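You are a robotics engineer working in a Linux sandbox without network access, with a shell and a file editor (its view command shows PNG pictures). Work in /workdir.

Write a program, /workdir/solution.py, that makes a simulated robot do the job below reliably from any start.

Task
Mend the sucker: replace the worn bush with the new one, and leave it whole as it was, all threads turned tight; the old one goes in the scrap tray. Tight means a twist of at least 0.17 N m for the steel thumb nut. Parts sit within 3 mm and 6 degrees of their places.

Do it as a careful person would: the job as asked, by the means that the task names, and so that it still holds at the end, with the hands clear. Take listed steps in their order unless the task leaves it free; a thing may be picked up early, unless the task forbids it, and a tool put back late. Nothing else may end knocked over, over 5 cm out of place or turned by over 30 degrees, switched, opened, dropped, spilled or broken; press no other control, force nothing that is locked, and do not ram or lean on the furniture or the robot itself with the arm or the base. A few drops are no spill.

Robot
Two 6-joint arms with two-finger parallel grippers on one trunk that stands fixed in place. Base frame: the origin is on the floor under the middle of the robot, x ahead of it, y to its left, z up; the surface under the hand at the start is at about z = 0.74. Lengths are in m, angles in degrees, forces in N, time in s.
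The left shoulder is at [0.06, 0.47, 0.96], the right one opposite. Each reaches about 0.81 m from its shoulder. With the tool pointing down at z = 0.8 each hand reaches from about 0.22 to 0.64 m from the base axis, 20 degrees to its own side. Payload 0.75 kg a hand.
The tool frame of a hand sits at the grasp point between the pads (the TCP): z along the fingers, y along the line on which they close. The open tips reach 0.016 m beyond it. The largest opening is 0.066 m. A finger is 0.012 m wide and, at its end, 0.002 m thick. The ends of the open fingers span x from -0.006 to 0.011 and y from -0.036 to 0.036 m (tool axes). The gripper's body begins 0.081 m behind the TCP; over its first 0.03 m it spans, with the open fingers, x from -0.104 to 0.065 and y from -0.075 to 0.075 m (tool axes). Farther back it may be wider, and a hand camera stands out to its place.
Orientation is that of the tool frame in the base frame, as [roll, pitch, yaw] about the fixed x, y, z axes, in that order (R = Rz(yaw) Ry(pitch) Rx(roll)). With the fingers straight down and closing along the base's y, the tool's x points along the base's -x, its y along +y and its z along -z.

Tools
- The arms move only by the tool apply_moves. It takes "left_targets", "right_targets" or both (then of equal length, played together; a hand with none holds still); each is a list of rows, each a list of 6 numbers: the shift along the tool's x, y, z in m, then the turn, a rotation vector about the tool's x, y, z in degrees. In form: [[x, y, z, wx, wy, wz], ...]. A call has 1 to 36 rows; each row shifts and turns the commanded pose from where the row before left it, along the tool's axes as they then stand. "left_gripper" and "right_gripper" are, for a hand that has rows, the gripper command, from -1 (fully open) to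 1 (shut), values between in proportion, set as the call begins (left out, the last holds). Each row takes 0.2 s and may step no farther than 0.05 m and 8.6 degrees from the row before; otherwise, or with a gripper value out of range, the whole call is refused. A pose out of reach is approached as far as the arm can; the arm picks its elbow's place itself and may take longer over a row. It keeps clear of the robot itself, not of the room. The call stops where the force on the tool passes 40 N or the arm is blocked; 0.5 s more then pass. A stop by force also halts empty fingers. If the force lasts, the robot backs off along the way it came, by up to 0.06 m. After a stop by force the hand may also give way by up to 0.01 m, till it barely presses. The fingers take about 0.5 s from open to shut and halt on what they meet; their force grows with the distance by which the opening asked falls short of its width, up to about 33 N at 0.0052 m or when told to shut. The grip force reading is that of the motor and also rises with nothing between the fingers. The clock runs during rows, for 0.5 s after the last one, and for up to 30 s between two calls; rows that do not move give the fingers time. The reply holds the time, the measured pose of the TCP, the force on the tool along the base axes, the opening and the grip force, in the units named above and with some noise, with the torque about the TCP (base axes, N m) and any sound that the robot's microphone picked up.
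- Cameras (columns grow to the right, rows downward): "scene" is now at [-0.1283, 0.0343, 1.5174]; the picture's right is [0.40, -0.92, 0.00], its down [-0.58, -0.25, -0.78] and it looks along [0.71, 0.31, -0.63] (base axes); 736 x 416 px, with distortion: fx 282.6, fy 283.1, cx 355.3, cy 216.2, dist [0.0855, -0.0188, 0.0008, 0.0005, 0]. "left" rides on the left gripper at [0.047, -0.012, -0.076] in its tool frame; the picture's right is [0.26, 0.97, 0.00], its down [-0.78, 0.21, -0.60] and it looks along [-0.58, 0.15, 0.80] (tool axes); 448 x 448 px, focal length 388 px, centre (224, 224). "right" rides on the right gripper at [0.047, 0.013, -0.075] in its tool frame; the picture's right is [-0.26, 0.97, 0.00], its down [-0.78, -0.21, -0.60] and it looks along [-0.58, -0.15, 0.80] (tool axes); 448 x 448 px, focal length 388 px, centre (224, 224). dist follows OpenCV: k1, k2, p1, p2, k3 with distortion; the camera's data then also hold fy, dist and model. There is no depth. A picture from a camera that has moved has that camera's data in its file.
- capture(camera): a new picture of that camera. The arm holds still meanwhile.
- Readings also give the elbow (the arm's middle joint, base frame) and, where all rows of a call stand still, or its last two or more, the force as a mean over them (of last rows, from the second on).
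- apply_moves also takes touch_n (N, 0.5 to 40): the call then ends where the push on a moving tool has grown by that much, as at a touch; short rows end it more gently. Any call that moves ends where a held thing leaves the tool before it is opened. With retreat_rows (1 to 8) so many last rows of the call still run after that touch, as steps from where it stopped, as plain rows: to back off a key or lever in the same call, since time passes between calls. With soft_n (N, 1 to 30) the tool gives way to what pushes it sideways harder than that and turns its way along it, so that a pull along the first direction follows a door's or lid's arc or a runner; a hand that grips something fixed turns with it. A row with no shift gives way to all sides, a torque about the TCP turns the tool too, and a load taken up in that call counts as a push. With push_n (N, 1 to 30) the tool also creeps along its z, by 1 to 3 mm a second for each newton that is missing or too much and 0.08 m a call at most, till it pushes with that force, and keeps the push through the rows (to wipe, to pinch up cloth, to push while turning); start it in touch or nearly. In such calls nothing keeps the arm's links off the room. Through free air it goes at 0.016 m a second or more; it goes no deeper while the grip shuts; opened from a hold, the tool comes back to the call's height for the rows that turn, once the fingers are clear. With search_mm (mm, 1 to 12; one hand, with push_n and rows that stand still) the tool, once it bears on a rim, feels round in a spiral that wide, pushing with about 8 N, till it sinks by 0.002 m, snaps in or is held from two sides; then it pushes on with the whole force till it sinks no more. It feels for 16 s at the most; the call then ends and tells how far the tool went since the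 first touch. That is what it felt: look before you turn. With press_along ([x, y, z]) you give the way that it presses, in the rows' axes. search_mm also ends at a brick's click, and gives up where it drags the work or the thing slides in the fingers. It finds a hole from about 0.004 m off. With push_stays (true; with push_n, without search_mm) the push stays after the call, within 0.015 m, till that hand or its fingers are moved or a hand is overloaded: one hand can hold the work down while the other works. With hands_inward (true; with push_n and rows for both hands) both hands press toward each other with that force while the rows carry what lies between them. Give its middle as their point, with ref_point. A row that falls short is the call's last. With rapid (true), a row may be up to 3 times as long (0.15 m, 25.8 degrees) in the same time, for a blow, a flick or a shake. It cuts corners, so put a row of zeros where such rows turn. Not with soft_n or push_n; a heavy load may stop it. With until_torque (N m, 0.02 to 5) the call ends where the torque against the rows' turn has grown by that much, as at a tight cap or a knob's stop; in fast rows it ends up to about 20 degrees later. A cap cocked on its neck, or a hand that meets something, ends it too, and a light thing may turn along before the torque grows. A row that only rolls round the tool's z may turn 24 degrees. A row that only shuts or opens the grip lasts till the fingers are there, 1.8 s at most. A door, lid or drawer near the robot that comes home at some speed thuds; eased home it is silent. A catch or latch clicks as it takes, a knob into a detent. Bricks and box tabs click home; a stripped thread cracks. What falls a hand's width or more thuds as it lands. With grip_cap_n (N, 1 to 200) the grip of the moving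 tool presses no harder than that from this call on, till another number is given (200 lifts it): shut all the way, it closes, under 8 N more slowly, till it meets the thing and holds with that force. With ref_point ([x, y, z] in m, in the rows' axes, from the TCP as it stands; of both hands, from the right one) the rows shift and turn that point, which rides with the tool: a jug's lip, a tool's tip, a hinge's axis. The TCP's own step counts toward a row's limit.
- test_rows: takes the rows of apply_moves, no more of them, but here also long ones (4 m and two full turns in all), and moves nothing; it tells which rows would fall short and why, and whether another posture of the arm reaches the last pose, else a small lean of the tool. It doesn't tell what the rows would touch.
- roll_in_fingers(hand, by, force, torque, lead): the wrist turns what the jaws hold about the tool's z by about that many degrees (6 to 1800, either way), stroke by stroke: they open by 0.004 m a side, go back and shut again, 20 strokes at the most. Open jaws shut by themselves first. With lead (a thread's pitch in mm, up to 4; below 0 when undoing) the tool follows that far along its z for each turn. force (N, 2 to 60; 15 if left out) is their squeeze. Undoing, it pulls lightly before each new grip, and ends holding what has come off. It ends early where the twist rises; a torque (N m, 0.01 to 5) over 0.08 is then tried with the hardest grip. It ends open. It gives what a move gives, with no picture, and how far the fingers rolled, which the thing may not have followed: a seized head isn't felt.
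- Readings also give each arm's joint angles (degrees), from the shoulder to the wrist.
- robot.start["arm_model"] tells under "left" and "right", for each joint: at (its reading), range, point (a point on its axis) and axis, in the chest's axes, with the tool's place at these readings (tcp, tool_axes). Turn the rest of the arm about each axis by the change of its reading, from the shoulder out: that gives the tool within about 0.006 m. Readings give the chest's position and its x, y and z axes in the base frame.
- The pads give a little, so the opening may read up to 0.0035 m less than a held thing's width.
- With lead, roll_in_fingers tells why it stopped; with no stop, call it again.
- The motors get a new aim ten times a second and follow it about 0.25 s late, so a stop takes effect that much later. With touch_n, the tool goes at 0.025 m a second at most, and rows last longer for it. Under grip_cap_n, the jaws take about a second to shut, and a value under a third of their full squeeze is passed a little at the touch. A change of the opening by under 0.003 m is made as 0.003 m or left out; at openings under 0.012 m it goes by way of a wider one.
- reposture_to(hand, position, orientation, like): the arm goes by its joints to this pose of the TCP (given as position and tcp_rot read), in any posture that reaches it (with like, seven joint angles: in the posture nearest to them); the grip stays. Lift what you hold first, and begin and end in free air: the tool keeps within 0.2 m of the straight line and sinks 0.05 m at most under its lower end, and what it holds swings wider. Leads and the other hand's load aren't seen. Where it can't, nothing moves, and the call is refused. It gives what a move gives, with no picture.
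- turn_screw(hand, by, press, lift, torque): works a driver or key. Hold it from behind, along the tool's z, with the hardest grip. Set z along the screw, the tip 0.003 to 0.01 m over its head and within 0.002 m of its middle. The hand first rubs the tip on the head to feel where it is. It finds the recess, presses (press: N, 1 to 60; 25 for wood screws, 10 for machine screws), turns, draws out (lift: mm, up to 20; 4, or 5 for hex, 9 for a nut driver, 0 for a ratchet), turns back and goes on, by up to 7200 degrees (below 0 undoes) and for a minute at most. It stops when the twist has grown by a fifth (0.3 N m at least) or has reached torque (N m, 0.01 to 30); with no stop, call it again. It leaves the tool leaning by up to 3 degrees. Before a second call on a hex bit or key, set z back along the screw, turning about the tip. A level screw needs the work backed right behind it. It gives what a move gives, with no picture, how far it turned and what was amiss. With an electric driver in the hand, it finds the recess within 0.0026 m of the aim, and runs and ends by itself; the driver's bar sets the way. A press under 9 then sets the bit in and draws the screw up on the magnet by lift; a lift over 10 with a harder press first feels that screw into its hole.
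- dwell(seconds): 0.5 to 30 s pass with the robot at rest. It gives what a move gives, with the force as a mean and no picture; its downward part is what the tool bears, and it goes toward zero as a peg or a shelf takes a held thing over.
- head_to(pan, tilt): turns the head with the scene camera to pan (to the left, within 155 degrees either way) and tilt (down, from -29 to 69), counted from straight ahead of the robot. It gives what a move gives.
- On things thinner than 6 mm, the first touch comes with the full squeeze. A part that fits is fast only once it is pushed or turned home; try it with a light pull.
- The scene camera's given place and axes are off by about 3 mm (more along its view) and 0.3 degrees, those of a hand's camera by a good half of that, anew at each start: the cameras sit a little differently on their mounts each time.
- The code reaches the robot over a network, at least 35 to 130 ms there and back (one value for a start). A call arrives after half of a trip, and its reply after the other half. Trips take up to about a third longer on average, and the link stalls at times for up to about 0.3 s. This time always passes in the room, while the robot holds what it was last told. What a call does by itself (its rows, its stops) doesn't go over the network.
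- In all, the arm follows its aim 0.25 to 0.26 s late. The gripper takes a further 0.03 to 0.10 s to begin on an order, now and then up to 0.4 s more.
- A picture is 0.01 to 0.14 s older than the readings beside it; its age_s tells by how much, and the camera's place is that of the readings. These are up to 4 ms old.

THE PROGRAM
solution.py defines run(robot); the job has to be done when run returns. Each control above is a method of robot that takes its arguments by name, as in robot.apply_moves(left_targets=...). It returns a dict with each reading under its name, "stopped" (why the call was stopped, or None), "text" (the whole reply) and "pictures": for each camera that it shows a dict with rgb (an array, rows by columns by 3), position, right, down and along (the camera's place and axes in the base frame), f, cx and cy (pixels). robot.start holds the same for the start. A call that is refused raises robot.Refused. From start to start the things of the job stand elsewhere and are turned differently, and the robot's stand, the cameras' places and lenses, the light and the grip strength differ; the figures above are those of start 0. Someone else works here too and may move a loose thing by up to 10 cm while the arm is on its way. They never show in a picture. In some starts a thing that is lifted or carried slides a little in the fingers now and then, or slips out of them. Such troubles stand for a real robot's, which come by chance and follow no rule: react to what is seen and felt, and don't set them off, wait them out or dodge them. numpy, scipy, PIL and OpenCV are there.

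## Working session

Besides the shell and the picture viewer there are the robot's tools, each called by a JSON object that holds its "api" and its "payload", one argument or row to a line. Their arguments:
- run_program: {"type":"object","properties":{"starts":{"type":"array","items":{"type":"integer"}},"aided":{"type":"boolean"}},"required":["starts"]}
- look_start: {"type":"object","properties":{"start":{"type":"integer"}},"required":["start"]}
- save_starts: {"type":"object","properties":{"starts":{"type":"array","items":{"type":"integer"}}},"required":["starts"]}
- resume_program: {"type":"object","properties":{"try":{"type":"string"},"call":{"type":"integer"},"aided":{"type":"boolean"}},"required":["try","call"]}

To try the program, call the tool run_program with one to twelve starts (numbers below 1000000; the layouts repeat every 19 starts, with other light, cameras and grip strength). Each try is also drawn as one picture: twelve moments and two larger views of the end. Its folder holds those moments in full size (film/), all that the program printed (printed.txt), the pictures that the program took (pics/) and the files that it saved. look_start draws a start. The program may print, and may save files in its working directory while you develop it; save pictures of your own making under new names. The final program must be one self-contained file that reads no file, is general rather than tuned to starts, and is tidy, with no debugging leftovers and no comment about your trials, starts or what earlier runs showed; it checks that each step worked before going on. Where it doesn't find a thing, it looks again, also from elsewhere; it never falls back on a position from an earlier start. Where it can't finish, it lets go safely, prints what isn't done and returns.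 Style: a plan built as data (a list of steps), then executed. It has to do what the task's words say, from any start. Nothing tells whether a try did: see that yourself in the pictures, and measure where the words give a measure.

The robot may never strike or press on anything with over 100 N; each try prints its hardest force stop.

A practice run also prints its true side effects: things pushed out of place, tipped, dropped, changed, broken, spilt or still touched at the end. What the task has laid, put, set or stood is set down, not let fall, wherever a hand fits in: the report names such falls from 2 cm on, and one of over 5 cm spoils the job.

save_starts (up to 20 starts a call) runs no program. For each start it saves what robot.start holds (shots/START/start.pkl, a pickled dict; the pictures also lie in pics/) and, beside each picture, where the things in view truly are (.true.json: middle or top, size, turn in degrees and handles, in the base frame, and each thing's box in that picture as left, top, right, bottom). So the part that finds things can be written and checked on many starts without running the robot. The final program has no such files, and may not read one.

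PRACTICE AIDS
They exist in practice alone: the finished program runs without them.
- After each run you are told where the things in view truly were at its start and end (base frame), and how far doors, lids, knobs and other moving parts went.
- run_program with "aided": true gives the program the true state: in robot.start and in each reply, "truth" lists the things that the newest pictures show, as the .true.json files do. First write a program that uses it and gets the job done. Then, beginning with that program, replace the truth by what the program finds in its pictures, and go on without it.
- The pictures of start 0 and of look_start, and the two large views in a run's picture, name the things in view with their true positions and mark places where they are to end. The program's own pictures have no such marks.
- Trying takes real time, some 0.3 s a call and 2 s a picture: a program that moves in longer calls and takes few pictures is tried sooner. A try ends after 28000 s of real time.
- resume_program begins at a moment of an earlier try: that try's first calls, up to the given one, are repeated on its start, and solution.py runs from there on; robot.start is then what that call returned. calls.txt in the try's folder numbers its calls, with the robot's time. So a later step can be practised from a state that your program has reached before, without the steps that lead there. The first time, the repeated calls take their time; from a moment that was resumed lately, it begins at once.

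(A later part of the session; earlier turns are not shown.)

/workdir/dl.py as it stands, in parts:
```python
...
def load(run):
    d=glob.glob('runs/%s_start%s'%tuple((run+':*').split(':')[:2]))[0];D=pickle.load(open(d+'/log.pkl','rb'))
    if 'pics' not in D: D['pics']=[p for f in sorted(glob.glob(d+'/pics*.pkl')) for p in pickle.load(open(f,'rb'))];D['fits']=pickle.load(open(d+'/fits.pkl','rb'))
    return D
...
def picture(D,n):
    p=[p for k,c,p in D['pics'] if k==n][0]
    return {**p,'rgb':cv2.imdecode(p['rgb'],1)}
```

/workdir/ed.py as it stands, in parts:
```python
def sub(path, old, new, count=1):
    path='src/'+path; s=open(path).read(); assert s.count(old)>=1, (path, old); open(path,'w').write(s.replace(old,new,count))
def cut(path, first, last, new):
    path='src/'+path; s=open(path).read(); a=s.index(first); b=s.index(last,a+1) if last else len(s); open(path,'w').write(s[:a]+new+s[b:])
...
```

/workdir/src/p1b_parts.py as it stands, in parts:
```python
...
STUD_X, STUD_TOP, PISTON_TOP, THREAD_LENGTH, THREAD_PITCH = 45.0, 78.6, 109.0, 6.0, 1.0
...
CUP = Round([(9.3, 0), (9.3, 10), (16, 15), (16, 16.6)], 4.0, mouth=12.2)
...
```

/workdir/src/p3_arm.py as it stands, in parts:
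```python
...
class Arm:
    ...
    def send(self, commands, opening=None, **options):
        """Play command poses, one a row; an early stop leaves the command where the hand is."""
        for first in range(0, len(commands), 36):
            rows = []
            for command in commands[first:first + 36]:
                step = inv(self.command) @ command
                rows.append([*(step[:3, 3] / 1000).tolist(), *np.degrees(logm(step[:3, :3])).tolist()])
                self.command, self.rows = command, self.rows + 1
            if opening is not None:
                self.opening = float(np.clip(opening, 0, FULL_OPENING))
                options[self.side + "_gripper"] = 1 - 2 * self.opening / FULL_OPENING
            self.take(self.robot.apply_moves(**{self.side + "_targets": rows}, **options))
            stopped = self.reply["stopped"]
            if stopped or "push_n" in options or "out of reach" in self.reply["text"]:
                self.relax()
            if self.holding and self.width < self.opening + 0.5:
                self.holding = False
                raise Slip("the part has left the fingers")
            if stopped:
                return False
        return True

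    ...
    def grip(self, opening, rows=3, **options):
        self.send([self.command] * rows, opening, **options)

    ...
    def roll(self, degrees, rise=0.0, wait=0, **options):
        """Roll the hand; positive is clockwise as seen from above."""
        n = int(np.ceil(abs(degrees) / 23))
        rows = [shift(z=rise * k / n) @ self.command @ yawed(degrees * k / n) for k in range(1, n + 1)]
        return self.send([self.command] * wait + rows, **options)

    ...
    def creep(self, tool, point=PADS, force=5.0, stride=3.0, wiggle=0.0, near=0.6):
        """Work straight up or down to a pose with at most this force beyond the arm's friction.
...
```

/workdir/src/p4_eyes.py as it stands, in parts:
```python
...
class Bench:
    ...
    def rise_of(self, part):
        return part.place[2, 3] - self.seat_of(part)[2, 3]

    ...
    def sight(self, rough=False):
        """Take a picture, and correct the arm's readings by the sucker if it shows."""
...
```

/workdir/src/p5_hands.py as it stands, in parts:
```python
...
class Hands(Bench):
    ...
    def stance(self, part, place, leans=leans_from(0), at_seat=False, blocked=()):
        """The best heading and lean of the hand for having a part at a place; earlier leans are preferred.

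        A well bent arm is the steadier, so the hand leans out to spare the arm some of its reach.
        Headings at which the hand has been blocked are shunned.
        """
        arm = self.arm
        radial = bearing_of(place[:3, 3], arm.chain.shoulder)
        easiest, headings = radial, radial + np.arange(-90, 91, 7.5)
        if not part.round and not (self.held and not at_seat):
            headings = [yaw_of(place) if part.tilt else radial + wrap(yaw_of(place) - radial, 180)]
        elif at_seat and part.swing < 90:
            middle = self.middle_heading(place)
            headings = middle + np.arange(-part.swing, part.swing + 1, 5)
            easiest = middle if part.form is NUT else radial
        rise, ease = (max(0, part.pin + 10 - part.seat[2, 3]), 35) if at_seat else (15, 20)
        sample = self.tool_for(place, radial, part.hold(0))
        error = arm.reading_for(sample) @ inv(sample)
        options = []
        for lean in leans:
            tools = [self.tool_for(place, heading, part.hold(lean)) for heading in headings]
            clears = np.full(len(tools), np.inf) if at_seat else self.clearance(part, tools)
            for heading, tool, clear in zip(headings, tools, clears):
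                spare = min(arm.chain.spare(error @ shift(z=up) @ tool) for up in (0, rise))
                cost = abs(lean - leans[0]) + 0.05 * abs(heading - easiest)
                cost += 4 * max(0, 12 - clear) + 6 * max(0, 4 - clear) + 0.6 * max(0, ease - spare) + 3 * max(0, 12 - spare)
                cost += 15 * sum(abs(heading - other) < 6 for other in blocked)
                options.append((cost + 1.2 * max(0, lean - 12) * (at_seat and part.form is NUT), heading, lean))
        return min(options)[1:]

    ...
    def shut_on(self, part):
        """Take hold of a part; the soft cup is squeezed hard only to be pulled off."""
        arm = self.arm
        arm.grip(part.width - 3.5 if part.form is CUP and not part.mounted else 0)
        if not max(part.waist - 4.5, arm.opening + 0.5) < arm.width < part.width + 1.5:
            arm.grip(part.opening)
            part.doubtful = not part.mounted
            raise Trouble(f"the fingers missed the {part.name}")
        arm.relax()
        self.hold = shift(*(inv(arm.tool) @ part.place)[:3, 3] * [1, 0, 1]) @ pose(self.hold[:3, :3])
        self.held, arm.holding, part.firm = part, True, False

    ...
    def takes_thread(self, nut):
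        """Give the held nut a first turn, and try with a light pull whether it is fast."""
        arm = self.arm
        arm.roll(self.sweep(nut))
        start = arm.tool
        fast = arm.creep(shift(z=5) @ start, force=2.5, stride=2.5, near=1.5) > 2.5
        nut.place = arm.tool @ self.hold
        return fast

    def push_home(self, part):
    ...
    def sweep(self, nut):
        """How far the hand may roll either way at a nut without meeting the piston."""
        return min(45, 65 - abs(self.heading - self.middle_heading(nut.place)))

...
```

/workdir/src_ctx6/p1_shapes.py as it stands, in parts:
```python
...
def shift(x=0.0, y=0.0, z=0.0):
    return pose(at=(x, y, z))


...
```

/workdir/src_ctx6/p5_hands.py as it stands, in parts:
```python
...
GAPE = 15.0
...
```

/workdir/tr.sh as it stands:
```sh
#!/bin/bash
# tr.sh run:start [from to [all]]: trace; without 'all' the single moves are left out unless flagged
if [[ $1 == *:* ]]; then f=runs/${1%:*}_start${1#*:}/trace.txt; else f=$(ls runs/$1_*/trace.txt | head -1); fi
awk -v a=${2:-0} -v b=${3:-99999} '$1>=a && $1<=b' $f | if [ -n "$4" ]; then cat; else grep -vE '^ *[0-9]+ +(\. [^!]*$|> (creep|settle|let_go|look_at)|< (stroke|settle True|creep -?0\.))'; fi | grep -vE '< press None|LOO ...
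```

```bash
cd /workdir && ./tr.sh 038:17 370 600 | head -120
```

```text
370 < see_held worn bush 0.39/201 moved [0.2 0.2 -0.1] [0.1 2.2 -0] foot [-0.2 1.5 123.9] tilt 1.9 | true [0 2] foot 123 tilt 3
370 < sight 0.61/314 corr [0 0.1 0.2] [0 0 -0]
370 < stance (-44.32,11.17)
372 > set_down @[129.8 -46.9 4] 10 <function red at 0x7fb75dbea840>
372 < stance (-44.35,11.17)
374 < see_held worn bush 0.41/201 moved [-0.1 0 0.1] [-0.1 0.7 0] foot [127.9 -48.6 16.2] tilt 1.2 | true [129 -49] foot 16 tilt 2
382 < creep 9.34
386 < locate worn bush True 0.57/247 foot [127.4 -48.7 3.7] mid [127.4 -48.7] tilt 0.1 | true [127 -49] foot 4 tilt 0
386 == 10 @call 386 clock 552.6
386 ##### press_piston
388 < sight 0.61/730 corr [0.1 0 0.2] [0 -0.1 -0]
388 < locate piston True 0.56/213 foot [-0.2 -0.1 16.2] mid [0.5 -0] tilt 0.9 | true [1 0] foot 16 tilt 1
388 == 11 @call 388 clock 556.3
388 ##### put_on new bush
388 > carry_to_pin new bush
388 < stance (-39.57,3)
388 > reach_for new bush 3
388 < stance (-12.64,36)
390 < locate new bush True 0.58/251 foot [95.1 81.3 0.5] mid [95.1 81.3] tilt 0.2 | true [95 81] foot 0 tilt 0
392 < locate new bush True 0.58/256 foot [95.1 80.6 0.5] mid [95.1 80.7] tilt 0.1 | true [95 81] foot 0 tilt 0
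394 < creep -3.19
401 < see_held new bush 0.55/211 moved [0 0.1 0.2] [0.4 -0.5 -0] foot [94.2 79.4 14.6] tilt 0.6 | true [94 79] foot 14 tilt 1
401 > park
401 < free_spot @[0.8 -206.7 0]
401 > set_down @[0.8 -206.7 0]
401 < stance (-47.31,35.52)
403 < set_down RAISED Slip the part has left the fingers
403 < park RAISED Slip the part has left the fingers
403 < carry_to_pin RAISED Slip the part has left the fingers
403 STEP RAISED the part has left the fingers
403 > recover
406 > retrieve new bush
406 > search new bush
408 < sight 0.65/259 corr [0.4 0.3 0] [0 0 0.1]
408 < scan new bush True REST 67 0.54/268 foot [7.2 64.1 -1.7] mid [7.1 64] tilt 0.6 | true [5 62] foot -11 tilt 67
408 ##### put_on new bush
408 > carry_to_pin new bush
408 < stance (-39.57,3)
408 > reach_for new bush 3
408 < stance (-56.73,15)
410 < scan new bush True REST 67 0.54/271 foot [7.6 63.9 -1.1] mid [7.6 63.9] tilt 0.1 | true [5 62] foot -11 tilt 67
412 < locate new bush True REST 67 0.47/268 foot [7.4 63.4 -1] mid [7.4 63.4] tilt 0.2 | true [5 62] foot -11 tilt 67
417 < creep 8.44
418 < stance (-56.70,15)
420 < locate new bush True REST 67 0.55/272 foot [7.5 63.7 -1.5] mid [7.5 63.7] tilt 0.1 | true [5 62] foot -11 tilt 67
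422 < locate new bush True REST 67 0.48/268 foot [7.6 63.4 -1] mid [7.6 63.3] tilt 0.3 | true [5 62] foot -11 tilt 67
429 < creep 9.35
430 < stance (-56.66,15)
432 < locate new bush True REST 67 0.52/272 foot [7.8 63.4 -1.3] mid [7.8 63.3] tilt 0.1 | true [5 62] foot -11 tilt 67
434 < locate new bush True REST 67 0.48/268 foot [7.6 63.6 -1] mid [7.5 63.5] tilt 0.3 | true [5 62] foot -11 tilt 67
441 < creep 9.74
442 < stance (-56.57,15)
444 < sight 0.86/46 corr [0.5 0.6 -0.1] [0 0.1 0.1]
444 < locate new bush True REST 67 0.55/272 foot [7.2 63.9 -1.5] mid [7.1 63.9] tilt 0.2 | true [5 62] foot -11 tilt 67
446 < locate new bush True REST 67 0.50/268 foot [7.2 63.8 -1] mid [7.1 63.8] tilt 0.3 | true [5 62] foot -11 tilt 67
453 < creep 10.92
454 < stance (-56.66,15)
456 < locate new bush True REST 67 0.53/272 foot [7.2 63.9 -1.6] mid [7.2 63.9] tilt 0.1 | true [5 62] foot -11 tilt 67
458 < locate new bush True REST 67 0.49/267 foot [7.2 63.7 -0.8] mid [7.1 63.6] tilt 0.3 | true [5 62] foot -11 tilt 67
465 < creep 11.30
466 < reach_for RAISED Trouble the fingers could not be put round the new bush
466 < carry_to_pin RAISED Trouble the fingers could not be put round the new bush
466 STEP RAISED the fingers could not be put round the new bush
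466 > recover
469 ##### put_on new bush
469 > carry_to_pin new bush
469 < stance (-39.57,3)
469 > reach_for new bush 3
469 < stance (-56.63,15)
471 < sight 0.90/41 corr [0.1 0 -0] [0 0.1 0]
471 < locate new bush True REST 67 0.53/272 foot [7.6 64 -1.6] mid [7.5 64] tilt 0.2 | true [5 62] foot -11 tilt 67
473 < locate new bush True REST 67 0.47/267 foot [7.3 63.7 -0.9] mid [7.3 63.7] tilt 0.1 | true [5 62] foot -11 tilt 67
477 < creep 12.09
478 < stance (-56.62,15)
480 < locate new bush True REST 67 0.51/272 foot [7.4 64 -1.5] mid [7.4 64] tilt 0.0 | true [5 62] foot -11 tilt 67
482 < locate new bush True REST 67 0.50/268 foot [7.3 63.5 -0.5] mid [7.2 63.5] tilt 0.3 | true [5 62] foot -11 tilt 67
486 < creep 10.17
487 < stance (-56.52,15)
489 < locate new bush True REST 67 0.57/272 foot [8 64.1 -1.3] mid [7.7 63.9] tilt 1.3 | true [5 62] foot -11 tilt 67
491 < locate new bush True REST 67 0.49/268 foot [7.4 63.6 -0.8] mid [7.3 63.6] tilt 0.1 | true [5 62] foot -11 tilt 67
498 < creep 8.34
499 < stance (-56.65,15)
501 < locate new bush True REST 67 0.53/271 foot [7.7 63.6 -1.4] mid [7.7 63.6] tilt 0.1 | true [5 62] foot -11 tilt 67
503 < locate new bush True REST 67 0.48/268 foot [7.6 63.4 -0.6] mid [7.5 63.3] tilt 0.4 | true [5 62] foot -11 tilt 67
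507 < creep 8.32
508 < stance (-56.60,15)
510 < locate new bush True REST 67 0.53/272 foot [8.1 63.9 -1] mid [7.7 63.6] tilt 1.5 | true [5 62] foot -11 tilt 67
512 < locate new bush True REST 67 0.50/268 foot [7.6 63.5 -1] mid [7.5 63.4] tilt 0.4 | true [5 62] foot -11 tilt 67
517 < creep 10.05
518 < reach_for RAISED Trouble the fingers could not be put round the new bush
518 < carry_to_pin RAISED Trouble the fingers could not be put round the new bush
518 STEP RAISED the fingers could not be put round the new bush
518 > recover
521 ##### put_on new bush
521 > carry_to_pin new bush
521 < stance (-39.57,3)
521 > reach_for new bush 3
521 < stance (-56.65,15)
523 < locate new bush True REST 67 0.52/271 foot [8.1 64.1 -1.4] mid [7.8 63.9] tilt 0.9 | true [5 62] foot -11 tilt 67
525 < locate new bush True REST 67 0.49/268 foot [7.4 63.4 -0.7] mid [7.3 63.3] tilt 0.3 | true [5 62] foot -11 tilt 67
530 < creep 9.63
531 < stance (-56.54,15)
533 < locate new bush True REST 67 0.52/272 foot [7.8 63.8 -1.5] mid [7.7 63.7] tilt 0.3 | true [5 62] foot -11 tilt 67
535 < locate new bush True REST 67 0.48/268 foot [7.4 63.2 -0.9] mid [7.3 63.2] tilt 0.3 | true [5 62] foot -11 tilt 67
542 < creep 9.21
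543 < stance (-56.64,15)
545 < locate new bush True REST 67 0.53/272 foot [7.7 63.7 -1.2] mid [7.7 63.7] tilt 0.2 | true [5 62] foot -11 tilt 67
547 < locate new bush True REST 67 0.48/267 foot [7.6 63.5 -1.1] mid [7.5 63.5] tilt 0.1 | true [5 62] foot -11 tilt 67
551 < creep 12.43
552 < stance (-56.59,15)
554 < locate new bush True REST 67 0.52/272 foot [7.9 63.8 -1.4] mid [7.7 63.7] tilt 0.6 | true [5 62] foot -11 tilt 67
556 < locate new bush True REST 67 0.48/267 foot [7.6 63.6 -1] mid [7.5 63.5] tilt 0.3 | true [5 62] foot -11 tilt 67
560 < creep 10.57
561 < stance (-56.61,15)
563 < locate new bush True REST 67 0.52/272 foot [7.8 63.7 -0.6] mid [7.8 63.7] tilt 0.2 | true [5 62] foot -11 tilt 67
565 < locate new bush True REST 67 0.49/268 foot [7.4 63.6 -0.5] mid [7.3 63.5] tilt 0.4 | true [5 62] foot -11 tilt 67
568 < creep 9.96
569 < reach_for RAISED Trouble the fingers could not be put round the new bush
569 < carry_to_pin RAISED Trouble the fingers could not be put round the new bush
569 STEP RAISED the fingers could not be put round the new bush
```

```bash
cd /workdir && ./tr.sh 038:3 353 700 | grep -v "< sight" | cut -c1-140 | head -130
```

```text
353 < locate second nut True 0.64/111 foot [-130.8 -145.6 -0.1] mid [-130.8 -145.6] tilt 0.5 | true [-130 -146] foot 0 tilt 0 yaw -80
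353 == 8 @call 353 clock 499.4
353 ##### take_off plate
353 > reach_for plate 0
353 < stance (-89.19,12)
355 < locate plate True 0.86/151 foot [0 0 60.3] mid [0 0] tilt 0.3 | true [-1 1] foot 60 tilt 0
357 < locate plate True 0.80/183 foot [-0.2 -0.1 60.6] mid [-0.2 -0] tilt 1.4 | true [-1 1] foot 60 tilt 0
361 > draw_off plate
369 < creep 16.24
372 STEP RAISED the plate does not come off
372 > recover
378 ##### take_off plate
378 > reach_for plate 0
378 < stance (-89.06,12)
380 < locate plate True 0.87/156 foot [-0.2 -0.8 60.6] mid [-0.2 -0.8] tilt 0.3 | true [0 0] foot 60 tilt 0
382 < locate plate True 0.82/147 foot [0 -0.7 60.4] mid [0 -0.7] tilt 0.1 | true [0 0] foot 60 tilt 0
385 < creep -1.25
387 > draw_off plate
393 < creep -3.86
393 > park
393 < free_spot @[-239.8 -102.3 0]
393 > set_down @[-239.8 -102.3 0]
393 < stance (-16.38,12)
395 < set_down RAISED Slip the part has left the fingers
395 < park RAISED Slip the part has left the fingers
395 STEP RAISED the part has left the fingers
395 > recover
398 > retrieve plate
398 > search plate
400 < scan plate True 0.88/294 foot [-141.3 -30.7 2.9] mid [-141.5 -30.8] tilt 2.7 | true [-141 -31] foot 0 tilt 3
400 ##### take_off plate
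400 == 9 @call 400 clock 558.7
400 ##### scrap worn bush
400 < stance (-71.44,27)
400 > reach_for worn bush 0
400 < stance (-39.19,12)
402 < locate worn bush True 0.66/180 foot [0.1 0.8 38] mid [0.1 0.6] tilt 0.9 | true [0 1] foot 38 tilt 0
404 < locate worn bush True 0.61/203 foot [-0.1 0.8 38.1] mid [0 0.7] tilt 0.6 | true [0 1] foot 38 tilt 0
408 > draw_off worn bush
413 < creep 64.66
418 < creep 18.93
418 STEP RAISED the worn bush does not come off
418 > recover
424 ##### scrap worn bush
424 < stance (-71.44,27)
424 > reach_for worn bush 0
424 < stance (-39.19,15)
426 < locate worn bush True 0.64/163 foot [-0.3 -0.3 38.9] mid [-0.6 -0.8] tilt 2.3 | true [0 -1] foot 38 tilt 2
428 < locate worn bush True 0.65/201 foot [-0.1 0 38.3] mid [-0.5 -0.5] tilt 2.2 | true [0 -1] foot 38 tilt 2
438 > draw_off worn bush
452 < creep -4.35
453 < see_held worn bush 0.53/202 moved [-0.7 0 0.2] [-0.2 0.9 0] foot [2.8 3.1 126.3] tilt 1.2 | true [3 3] foot 126 tilt 2
453 < free_spot @[119.2 -179.4 0]
453 > set_down @[119.2 -179.4 0]
453 < stance (-57.22,15.90)
455 < see_held worn bush 0.43/202 moved [0.4 0.1 -0.3] [0.3 -1.4 -0] foot [117.4 -179.2 7.6] tilt 0.8 | true [117 -179] foot 8 tilt 0
460 < creep 3.52
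463 > change_hands
464 > calibrate
467 < find_mount True 0.85/138
472 < stance (55.30,0)
472 > reach_for worn bush 0
472 < stance (57.12,0)
474 < locate worn bush False 0.03/240 foot [118.3 -178.3 0] mid [118.3 -178.3] tilt 0.0 | true [49 -176] foot 0 tilt 0
474 < scan worn bush True 0.66/157 foot [52.7 -174.7 -1.6] mid [52.9 -174.7] tilt 0.6 | true [49 -176] foot 0 tilt 0
474 < stance (60.21,15)
476 < locate worn bush True 0.66/250 foot [48.6 -175.6 -0.4] mid [48.7 -175.6] tilt 0.2 | true [49 -176] foot 0 tilt 0
478 < locate worn bush True 0.62/241 foot [49 -175.9 -0.1] mid [49 -175.9] tilt 0.1 | true [49 -176] foot 0 tilt 0
481 < creep -3.44
487 < see_held worn bush 0.46/196 moved [0.9 -0.1 -0.5] [-1 -2.1 0] foot [52.2 -178.5 10] tilt 1.2 | true [53 -179] foot 10 tilt 1
487 < stance (55.30,12.90)
489 > set_down @[280.4 -269.7 4] 10 <function red at 0x7f8a33bee840>
489 < stance (54.99,12.90)
491 < see_held worn bush 0.47/196 moved [0 0 0.1] [0.2 1.4 0] foot [282.1 -272.6 19.3] tilt 2.0 | true [282 -274] foot 18 tilt 3
501 < creep 9.95
505 < locate worn bush True 0.67/246 foot [280.3 -271.9 4.2] mid [280.3 -271.9] tilt 0.1 | true [281 -273] foot 4 tilt 0
505 > change_hands
506 == 10 @call 506 clock 640.7
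506 ##### press_piston
508 < locate piston True 0.70/213 foot [-0.1 -0.3 16] mid [0.8 0.6] tilt 1.6 | true [1 1] foot 16 tilt 1
508 == 11 @call 508 clock 737.0
508 ##### put_on new bush
508 > carry_to_pin new bush
508 < stance (-39.19,12)
508 > reach_for new bush 12
508 < stance (-1.93,12)
510 < locate new bush True 0.68/245 foot [-118.2 33 0.5] mid [-118.2 33] tilt 0.4 | true [-118 33] foot 0 tilt 0
512 < locate new bush True 0.66/249 foot [-118 33 0.3] mid [-118 32.9] tilt 0.4 | true [-118 33] foot 0 tilt 0
516 < creep -2.41
522 < see_held new bush 0.59/198 moved [0.6 0.2 -0.2] [0.2 -1.2 0] foot [-119.4 30.1 14] tilt 0.7 | true [-119 29] foot 13 tilt 1
522 < stance (-39.19,10.81)
523 > thread_on new bush 6
524 < see_held new bush 0.58/198 moved [-0.2 0 0.2] [0 0.9 -0] foot [-1.7 -1.1 119.7] tilt 1.5 | true [-1 -1] foot 119 tilt 2
524 < locate piston True 0.72/160 foot [-0.3 -0.5 15.3] mid [0.8 0.8] tilt 2.1 | true [1 1] foot 16 tilt 1
526 < creep -2.23
527 < see_held new bush 0.55/198 moved [0.2 0 -0.3] [0 -1 0] foot [0 -0.1 109.8] tilt 0.1 | true [0 -1] foot 109 tilt 2
527 < locate piston True 0.66/142 foot [-0.2 -0.6 15.6] mid [0.8 0.8] tilt 2.1 | true [1 1] foot 16 tilt 1
534 < see_held new bush 0.61/198 moved [-0.2 0 0.2] [-0.3 0.8 -0] foot [0.5 2.2 99.7] tilt 0.9 | true [1 2] foot 99 tilt 2
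534 < locate piston True 0.75/120 foot [0.3 -0.1 19.2] mid [0.4 -0.1] tilt 0.2 | true [1 1] foot 16 tilt 1
534 > push_home new bush
557 < creep 5.13
558 < see_held new bush 0.67/155 moved [-0.4 -0.1 0.4] [-0.2 -0.4 -0] foot [-0.4 -0.5 41.4] tilt 0.5 | true [0 -1] foot 41 tilt 0
568 < creep 5.15
569 < see_held new bush 0.66/156 moved [0.3 0 -0.1] [-0.2 -2.5 0] foot [-0.2 -0.3 41.2] tilt 2.3 | true [0 -1] foot 41 tilt 2
581 < creep 5.01
582 < see_held new bush 0.71/151 moved [-2.1 0 -0.2] [-0.2 1.6 0] foot [0.4 0.6 40.8] tilt 0.9 | true [1 1] foot 41 tilt 1
598 < creep 5.70
599 < see_held new bush 0.67/155 moved [2.1 0 0.3] [0.4 -0.9 -0.1] foot [0.4 0.3 41.6] tilt 0.9 | true [0 0] foot 41 tilt 1
613 < creep 4.60
614 < see_held new bush 0.66/151 moved [0.6 0 -0.2] [0.1 -1.9 0] foot [-0.6 0.1 40.7] tilt 2.1 | true [-1 -1] foot 40 tilt 2
627 < creep 5.37
628 < see_held new bush 0.68/141 moved [-0.5 0 -0.1] [0 2.5 -0] foot [-0.5 0.3 40.9] tilt 2.7 | true [0 1] foot 40 tilt 3
642 < creep 5.61
643 < see_held new bush 0.69/151 moved [1.8 -0.1 0.1] [0.1 -3.9 0] foot [-0.2 0 41.6] tilt 3.9 | true [-1 -1] foot 40 tilt 4
647 < creep 5.22
648 < see_held new bush 0.70/151 moved [-0.2 0 -0] [-0.2 4 -0] foot [0.7 0 41.1] tilt 1.7 | true [1 0] foot 41 tilt 2
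652 < locate new bush True 0.79/201 foot [0.7 0.6 38.6] mid [0.6 0.4] tilt 0.8 | true [1 0] foot 38 tilt 0
652 == 12 @call 652 clock 883.5
652 ##### put_on plate
652 > carry_to_pin plate
652 < stance (-89.19,12)
652 > reach_for plate 12
652 < stance (-63.72,12)
654 < scan plate True 0.79/196 foot [-141.3 -30.4 3.3] mid [-141.4 -30.4] tilt 3.0 | true [-141 -31] foot 0 tilt 3
656 < locate plate True 0.80/177 foot [-141.1 -30.4 3.4] mid [-141.3 -30.4] tilt 2.9 | true [-141 -31] foot 0 tilt 3
659 < creep 8.39
660 < stance (-64.01,12)
662 < locate plate True 0.78/173 foot [-141.1 -30.4 3.2] mid [-141.3 -30.4] tilt 3.0 | true [-141 -31] foot 0 tilt 3
664 < locate plate True 0.80/177 foot [-140.9 -30.3 3.4] mid [-141.1 -30.4] tilt 2.9 | true [-141 -31] foot 0 tilt 3
667 < creep 8.40
```

```bash
cd /workdir && cat dl.py; cat rf.py | head -40; ./tr.sh 038:3 654 661 all | cut -c1-170; python3 - <<'E'
from dl import *
import cv2, numpy as np
D=load("038:3")
ims=[picture(D,n)['rgb'] for n in (400,654,656)]
cv2.imwrite('v/a.png', np.hstack(ims)[...,::-1])
E
```

```text
import pickle,sys,glob
exec(open('src/p1_shapes.py').read());exec(open('src/p1b_parts.py').read());exec(open('src/p2_vision.py').read());exec(open('src/p2b_scene.py').read());exec(open('src/p3_arm.py').read())
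np.set_printoptions(suppress=True,linewidth=200,precision=2)
def load(run):
    d=glob.glob('runs/%s_start%s'%tuple((run+':*').split(':')[:2]))[0];D=pickle.load(open(d+'/log.pkl','rb'))
    if 'pics' not in D: D['pics']=[p for f in sorted(glob.glob(d+'/pics*.pkl')) for p in pickle.load(open(f,'rb'))];D['fits']=pickle.load(open(d+'/fits.pkl','rb'))
    return D
def extra(reply): return ' | '.join(l for l in reply['text'].split('\n') if not l.startswith(('left_','right_','chest','head','clock','left joints','right joints')))
def rd(r,s='left'): return pose(Rotation.from_euler('xyz',r[s+'_tcp_rot'],degrees=True).as_matrix(),1000*np.array(r[s+'_position']))
def dump(run,a,b):
    D=load(run);c=rd(D['start']);ch=Chain(D['start'],'left')
    for n,name,kw,r in D['log']:
        c0=c
        for row in kw.get('left_targets',[]): c=c@pose(expm(np.radians(row[3:])),1000*np.array(row[:3]))
        if a<=n<=b and 'left_position' in r:
            q=ch.inverse(rd(r),np.radians(r['left_joint angles'])[JOINTS])
            print(n,name[:5],len(kw.get('left_targets',[])),'dcmd',np.round(c[:3,3]-c0[:3,3],1),'read',rd(r)[:3,3],'lag',np.round(np.degrees(q-ch.inverse(c,q)),1),'F',r['left_ft_force'],r['left_gripper_width'],extra(r)[:150])
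def picture(D,n):
    p=[p for k,c,p in D['pics'] if k==n][0]
    return {**p,'rgb':cv2.imdecode(p['rgb'],1)}
from dl import *
def G(l): return [(globals()[n] if isinstance(n,str) and isinstance(globals()[n],list) else [globals()[n]] if isinstance(n,str) else [Laid(globals()[n[0]],n[1])],p) for n,p in l]
def refit(D,f,**k):
    v=View(picture(D,f['n']));v.hidden=np.unpackbits(f['hidden']).reshape(448,448);v.camera=f['camera']
    a=dict(prior=f['prior'],spread=f['spread'],about=f['about'],others=G(f['others']),reach=f['reach'],swing=f['swing']);a.update(k)
    return v,v.fit(G(f['group']),**a)
def tile(v,f,r,S=2,half=None):
    im=cv2.resize(v.rgb[...,::-1].copy(),None,fx=S,fy=S,interpolation=cv2.INTER_CUBIC)
    E=v.edges(G(f['group']),r.frame,G(f['others']))
    if len(E):
        P,uv,n=v.across(E,r.frame);off,st=v.steps_across(uv,n,2);w=(st*np.exp(-.5*(off/.7)**2)).max(1)
        for (x,y),k in zip(uv,w): cv2.circle(im,(int((x+.5)*S),int((y+.5)*S)),1,(0,255,0) if k>.4 else (0,0,255),-1)
        if half:
            c=np.clip(uv.mean(0),half,448-half).astype(int)*S;im=im[c[1]-half*S:c[1]+half*S,c[0]-half*S:c[0]+half*S]
    elif half: im=im[:2*half*S,:2*half*S]
    im=im.copy();cv2.putText(im,f"{f['n']} {r.score:.2f}/{r.count}",(3,14),0,.5,(0,255,255));return im
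def sheet(ims,cols,out='v/a.png'):
    while len(ims)%cols: ims.append(0*ims[0])
    cv2.imwrite(out,np.vstack([np.hstack(ims[i:i+cols]) for i in range(0,len(ims),cols)]))
def best(D,n,name):
    return max([f for f in D['fits'] if f['n']==n and name in (f["group"][0][0],f["group"][0][0][0])],key=lambda f:f['score']*np.sqrt(f['count']))
if __name__=='__main__':
    D=load(sys.argv[1]);ims=[]
    for a in sys.argv[3:]:
        n,name=a.split(':');f=best(D,int(n),name);v,r=refit(D,f);h=int(sys.argv[2]);ims.append(tile(v,f,r,3 if 0<h<80 else 2 if h else 1,h))
    sheet(ims,min(len(ims),4 if 0<h<90 else 3))
654 < sight 0.70/681 corr [0.5 0 -0.1] [0.1 -0.1 0]
654 < scan plate True 0.79/196 foot [-141.3 -30.4 3.3] mid [-141.4 -30.4] tilt 3.0 | true [-141 -31] foot 0 tilt 3
655 pads [-140.4 -30.5 17.7] hd -64 lag [0.3 -1.1 -0.5 -0.3 0.2 0.5] eff -10.3 w 53.0 g 1 F [0 -1 7] Tz -0.14 tw -0.04 
656 < sight 0.71/441 corr [0 -0.4 -0.1] [0.1 0 0]
656 < locate plate True 0.80/177 foot [-141.1 -30.4 3.4] mid [-141.3 -30.4] tilt 2.9 | true [-141 -31] foot 0 tilt 3
656 > creep @[-141.8 -30.7 21.1] force=3 near=1
657 pads [-140 -30.2 17.3] hd -64 lag [0.2 -1.4 -0.5 0.2 0.4 0] eff -13.1 w 53.1 g 1 F [-5 2 12] Tz -0.09 tw -0.03 
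658 pads [-140 -30.2 17.3] hd -64 lag [0.2 -1.4 -0.5 0.2 0.4 0.1] eff -13.4 w 53.1 g 1 F [-7 3 12] Tz -0.06 tw -0.02 
659 pads [-140 -30.2 17.3] hd -64 lag [0.2 -1.4 -0.5 0.2 0.5 0.1] eff -13.0 w 53.1 g 2 F [-7 2 13] Tz -0.05 tw -0.01 
659 < creep 8.39
660 < stance (-64.01,12)
661 pads [-142.4 -30.3 38.2] hd -64 lag [0 -0.9 -0.4 -0.4 0.1 0.4] eff -8.1 w 52.6 g 0 F [3 -1 5] Tz -0.08 tw -0.01 
```

View /workdir/v/a.png

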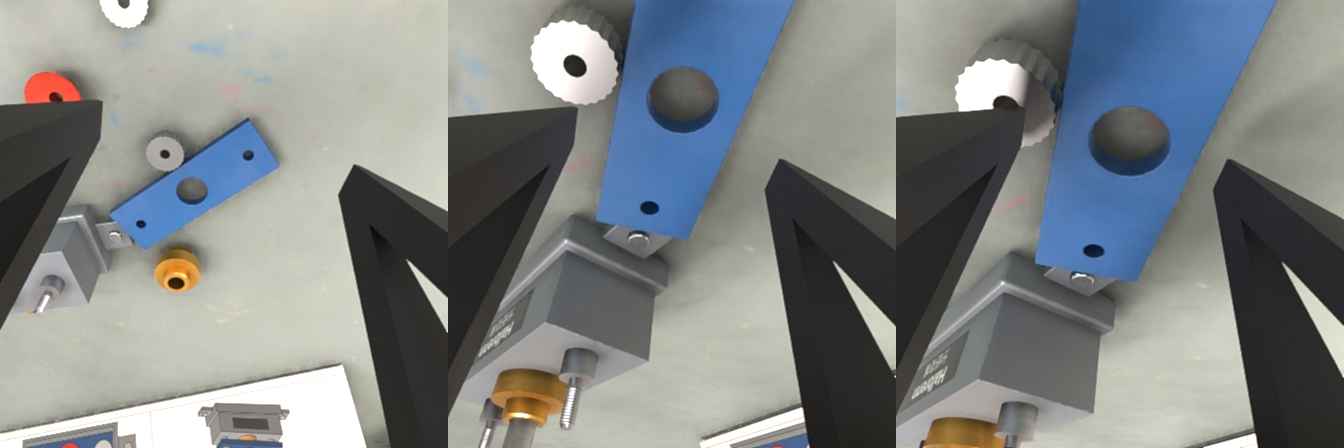

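```bash
cd /workdir && ls -t src/e*.py | head -5; grep -l "force=8" src/e*.py; cat $(grep -l "force=8" src/e*.py | head -1); cat runs/042_start17/printed.txt runs/043_start15/printed.txt | cut -c1-200 | head -40
```

```text
src/e11.py
src/e10.py
src/e9.py
src/e8.py
src/e6.py
fir 0 73.9 [6.1, -2.2, 0.7] 20 28 39 [-89.0, -63.0]
fir 8 72.6 [-2.6, 1.3, 15.2] 30 31 50 45 43 41 [-79.0, -63.0]
fir 0 76.0 [0.4, 1.2, -0.1] 20 9 6 -0 3 5 [-62.0, -63.0]
fir 15 72.3 [11.2, -6.9, 21.8] 12 13 14 11 13 18 [-45.0, -63.0]
fir 0 72.6 [6.5, -2.7, -0.3] 2 -0 1 1 0 2 [-27.0, -63.0]
The sucker is mended, and the worn bush is in the scrap tray.

calls 221 pictures 7 real 76 clock 241.2
fir 0 78.5 [6.0, -3.0, 0.3] 17 17 16 13 18 26 [-166.0, -62.0]
fir 8 71.4 [-11.4, 6.5, 14.8] 32 32 29 26 29 36 [-166.0, -62.0]
fir 0 73.2 [4.6, -2.8, 0.4] 19 25 19 12 16 27 [-165.0, -62.0]
fir 15 71.3 [0.5, 0.0, 23.0] 37 40 42 34 36 33 [-165.0, -62.0]
fir 0 73.2 [11.7, -5.2, 0.1] 27 19 16 14 8 20 [-164.0, -62.0]
The sucker is mended, and the worn bush is in the scrap tray.

calls 238 pictures 7 real 99 clock 254.7
```

```bash
cd /workdir && grep -h "left the tool" runs/*/trace.txt | cut -c1-260 | head; for r in runs/038*; do echo $r; grep -B7 "< takes_thread" $r/trace.txt | grep -E "creep|takes" | cut -c1-100; done
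```

```text
 622   ! apply_moves HEARD thud stopped in row 8 (left hand): the held thing left the tool; the commanded pose is now the measured one None None clock 913.4
runs/038_start10
 550     > creep @[45.1 -1.7 95.9] force=2.50 stride=2.50 near=1.50
 555     < creep 4.59
 555   < takes_thread True
 705     > creep @[-44.   -0.8  97.9] force=2.50 stride=2.50 near=1.50
 710     < creep 4.64
 710   < takes_thread True
runs/038_start11
 557     < creep 2.11
 557   < takes_thread False
 690     > creep @[-43.6  -1.2  99.2] force=2.50 stride=2.50 near=1.50
 694     < creep 4.74
 694   < takes_thread True
runs/038_start15
 638   > takes_thread second nut
 639     > creep @[45.2 -1.4 97.2] force=2.50 stride=2.50 near=1.50
 642     < creep 4.79
 642   < takes_thread True
 780     > creep @[-42.2  -2.7  95.9] force=2.50 stride=2.50 near=1.50
 785     < creep 3.44
 785   < takes_thread True
runs/038_start17
runs/038_start3
runs/038_start7
 547     > creep @[45.4 -2.  98.3] force=2.50 stride=2.50 near=1.50
 551     < creep 5.18
 551   < takes_thread True
 691     > creep @[-43.9  -1.   98.3] force=2.50 stride=2.50 near=1.50
 696     < creep 3.24
 696   < takes_thread True
```

```bash
cd /workdir && cat src/e8.py | head -40; python3 - <<'E'
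from dl import *
D=load("038:3")
for n,name,kw,r in D['log']:
    if 408<=n<=415 or 393<=n<=395: print(n,name,r.get('left_gripper_width'),r.get('stopped'),r.get('heard'))
E
./tr.sh 038:11 546 560 all | cut -c1-150
```

```text
TRIES=1
def probe(job, name):
    nut, arm = job.parts[name], job.arm
    job.reach_nut(nut)
    for pull in (0, 8, 0, 15, 0):
        job.steady(nut, 25); arm.roll(-8); f = arm.twisting(); out = []
        if pull: arm.creep(shift(z=-10) @ arm.tool, force=pull)
        z = apply(arm.tool, PADS)[2] - TABLE
        arm.grip(0)
        for _ in range(6):
            arm.roll(-3); out.append(f'{100 * (f - arm.twisting()):.0f}')
            if f - arm.twisting() > 0.36 + pull * .02: break
        F = arm.reply['left_ft_force']
        arm.relax(); arm.grip(NUT_OPENING)
        r = job.robot.capture(camera='scene')
        print(name[:3], pull, round(z, 1), F, ' '.join(out), [t['yaw'] for t in r['truth'] if 'nut' in t['name'] and 'centre' in t])
    arm.move_by(z=30)
PLAN[6:] = [(probe, "first nut")]
393 apply_moves 0.0371 None None
394 apply_moves 0.0 stopped in row 15 (left hand): the held thing left the tool; the commanded pose is now the measured one None
395 reposture_to 0.0 None None
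408 reposture_to 0.0331 None None
409 apply_moves 0.0331 None None
410 apply_moves 0.0339 None None
411 apply_moves 0.0109 stopped in row 1 (left hand): the held thing left the tool; the commanded pose is now the measured one None
412 reposture_to 0.0109 None None
413 apply_moves 0.0106 None None
414 apply_moves 0.0106 None None
415 apply_moves 0.0109 None None
546 foot [44.9 0.3 73.7] hd -55 lag [0 -1.4 -0.3 -0.2 0 0.2] eff -11.2 w 22.4 g 33 F [-3 3 7] Tz -0.04 tw -0.01 
547 foot [44.9 0.3 73.8] hd -55 lag [0 -1.5 -0.4 -0.3 0 0.2] eff -11.6 w 22.4 g 33 F [-9 6 7] Tz -0.06 tw -0.03 
548 foot [44.9 0.3 73.8] hd -55 lag [0.1 -1.5 -0.4 -0.5 0 0.2] eff -11.5 w 22.4 g 32 F [-8 6 8] Tz -0.04 tw -0.02 
548 < creep 1.75
549 < see_held second nut 0.50/67 moved [0.2 -0.1 -0.1] [0.4 -1.3 0] foot [45.3 0.2 73.7] tilt 1.5 | true [45 0] foot 74 tilt 0 yaw -12
549 < sight 0.65/163 corr [-0.3 -0.1 0] [0 -0.1 0]
549 > takes_thread second nut
550 foot [45.5 0.3 72.9] hd -84 lag [-0.1 -1.5 -0.2 0.2 0 0.8] eff -11.5 w 22.6 g 33 F [7 -4 9] Tz 0.05 tw 0.15 
550 > creep @[44.8 -1.4 97.1] force=2.50 stride=2.50 near=1.50
551 foot [45.6 0 73] hd -85 lag [-0.2 0.8 1.2 -0.4 0.4 0.2] eff 6.6 w 22.6 g 33 F [-8 7 -13] Tz 0.01 tw 0.07 
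552 foot [45.6 -0.1 73.1] hd -85 lag [-0.3 1.6 1.5 -0.3 0.7 0] eff 12.6 w 22.6 g 33 F [-20 14 -20] Tz 0.02 tw 0.08 
553 foot [45.5 0 74.2] hd -84 lag [-0.4 1.9 1.6 -0.2 0.9 0.1] eff 15.1 w 22.6 g 33 F [-5 5 -19] Tz -0.04 tw 0.09 
554 foot [46 0.2 75.8] hd -84 lag [-0.4 2 1.5 -0.2 1 0.2] eff 15.8 w 22.4 g 33 F [6 -2 -8] Tz 0.03 tw 0.14 
555 foot [46 0.3 75.7] hd -84 lag [-0.4 2.3 1.5 0 0.9 0.2] eff 18.2 w 22.4 g 34 F [16 -9 -12] Tz 0.04 tw 0.13 
556 foot [46 0.2 75.7] hd -84 lag [-0.4 2 1.2 0 1 0.3] eff 15.9 w 22.4 g 33 F [1 0 -10] Tz 0.0 tw 0.09 
557 foot [45.9 0.2 75.7] hd -84 lag [-0.4 2.4 1.1 0 1.1 0.4] eff 18.8 w 22.4 g 33 F [15 -9 -12] Tz -0.02 tw 0.13 
557 < creep 2.11
557 < takes_thread False
560 foot [46.1 -4 93.3] hd -84 lag [0 -0.1 0.1 0.1 0.2 0.1] eff -0.5 w 0.0 g 25 F [2 -1 -0] Tz -0.02 tw 0.01 
560 < thread_on RAISED Slip the part has left the fingers
560 STEP RAISED the part has left the fingers
560 > recover
```

```bash
cd /workdir && rm -rf src_ctx7 && cp -r src src_ctx7 && cat ed.py && python3 - <<'E'
from ed import *
# cup grip
sub(H,'''        """Take hold of a part; the soft cup is squeezed hard only to be pulled off."""
        arm = self.arm
        arm.grip(part.width - 3.5 if part.form is CUP and not part.mounted else 0)
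        if not max(part.waist - 4.5, arm.opening + 0.5) < arm.width < part.width + 1.5:''','''        """Take hold of a part."""
        arm = self.arm
        arm.grip(0)
        if not part.waist - 4.5 < arm.width < part.opening - GAPE + 2:''')
# slip
sub(A,'''            if self.holding and self.width < self.opening + 0.5:''','''            if self.holding and (self.width < 1 or "left the tool" in str(stopped)):''')
# thread test
cut(H,'''        arm = self.arm
        arm.roll(self.sweep(nut))''','''        return fast
''','''        self.arm.roll(self.sweep(nut))
        self.arm.creep(shift(z=7) @ self.arm.tool, force=2.5, stride=2.5, near=1.5)
        self.sight()
        return self.rise_of(nut) < THREAD_LENGTH + 4
''')
E
grep -n "takes_thread" -A8 src/p5_hands.py | tail -12; python3 - <<'E'
import pickle
s=pickle.load(open('/workdir/shots/0/start.pkl','rb'))
print(s['arm_model']['left']['range'])
E
```

```text
def sub(path, old, new, count=1):
    path='src/'+path; s=open(path).read(); assert s.count(old)>=1, (path, old); open(path,'w').write(s.replace(old,new,count))
def cut(path, first, last, new):
    path='src/'+path; s=open(path).read(); a=s.index(first); b=s.index(last,a+1) if last else len(s); open(path,'w').write(s[:a]+new+s[b:])
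A,E4,H,J,P,V,S='p3_arm.py','p4_eyes.py','p5_hands.py','p6_job.py','p1b_parts.py','p2_vision.py','p2b_scene.py'
244-                break
245-            arm.move(self.tool_for(shift(z=14) @ pin, self.heading), stride=5)
--
248:    def takes_thread(self, nut):
249-        """Give the held nut a first turn, and try with a light pull whether it is fast."""
250-        self.arm.roll(self.sweep(nut))
251-        self.arm.creep(shift(z=7) @ self.arm.tool, force=2.5, stride=2.5, near=1.5)
252-        self.sight()
253-        return self.rise_of(nut) < THREAD_LENGTH + 4
254-        return fast
255-
256-    def push_home(self, part):
[[-175.0, 175.0], [-104.0, 70.0], [0.0, 0.0], [2.0, 178.0], [-175.0, 175.0], [-105.0, 126.0], [-175.0, 175.0]]
```

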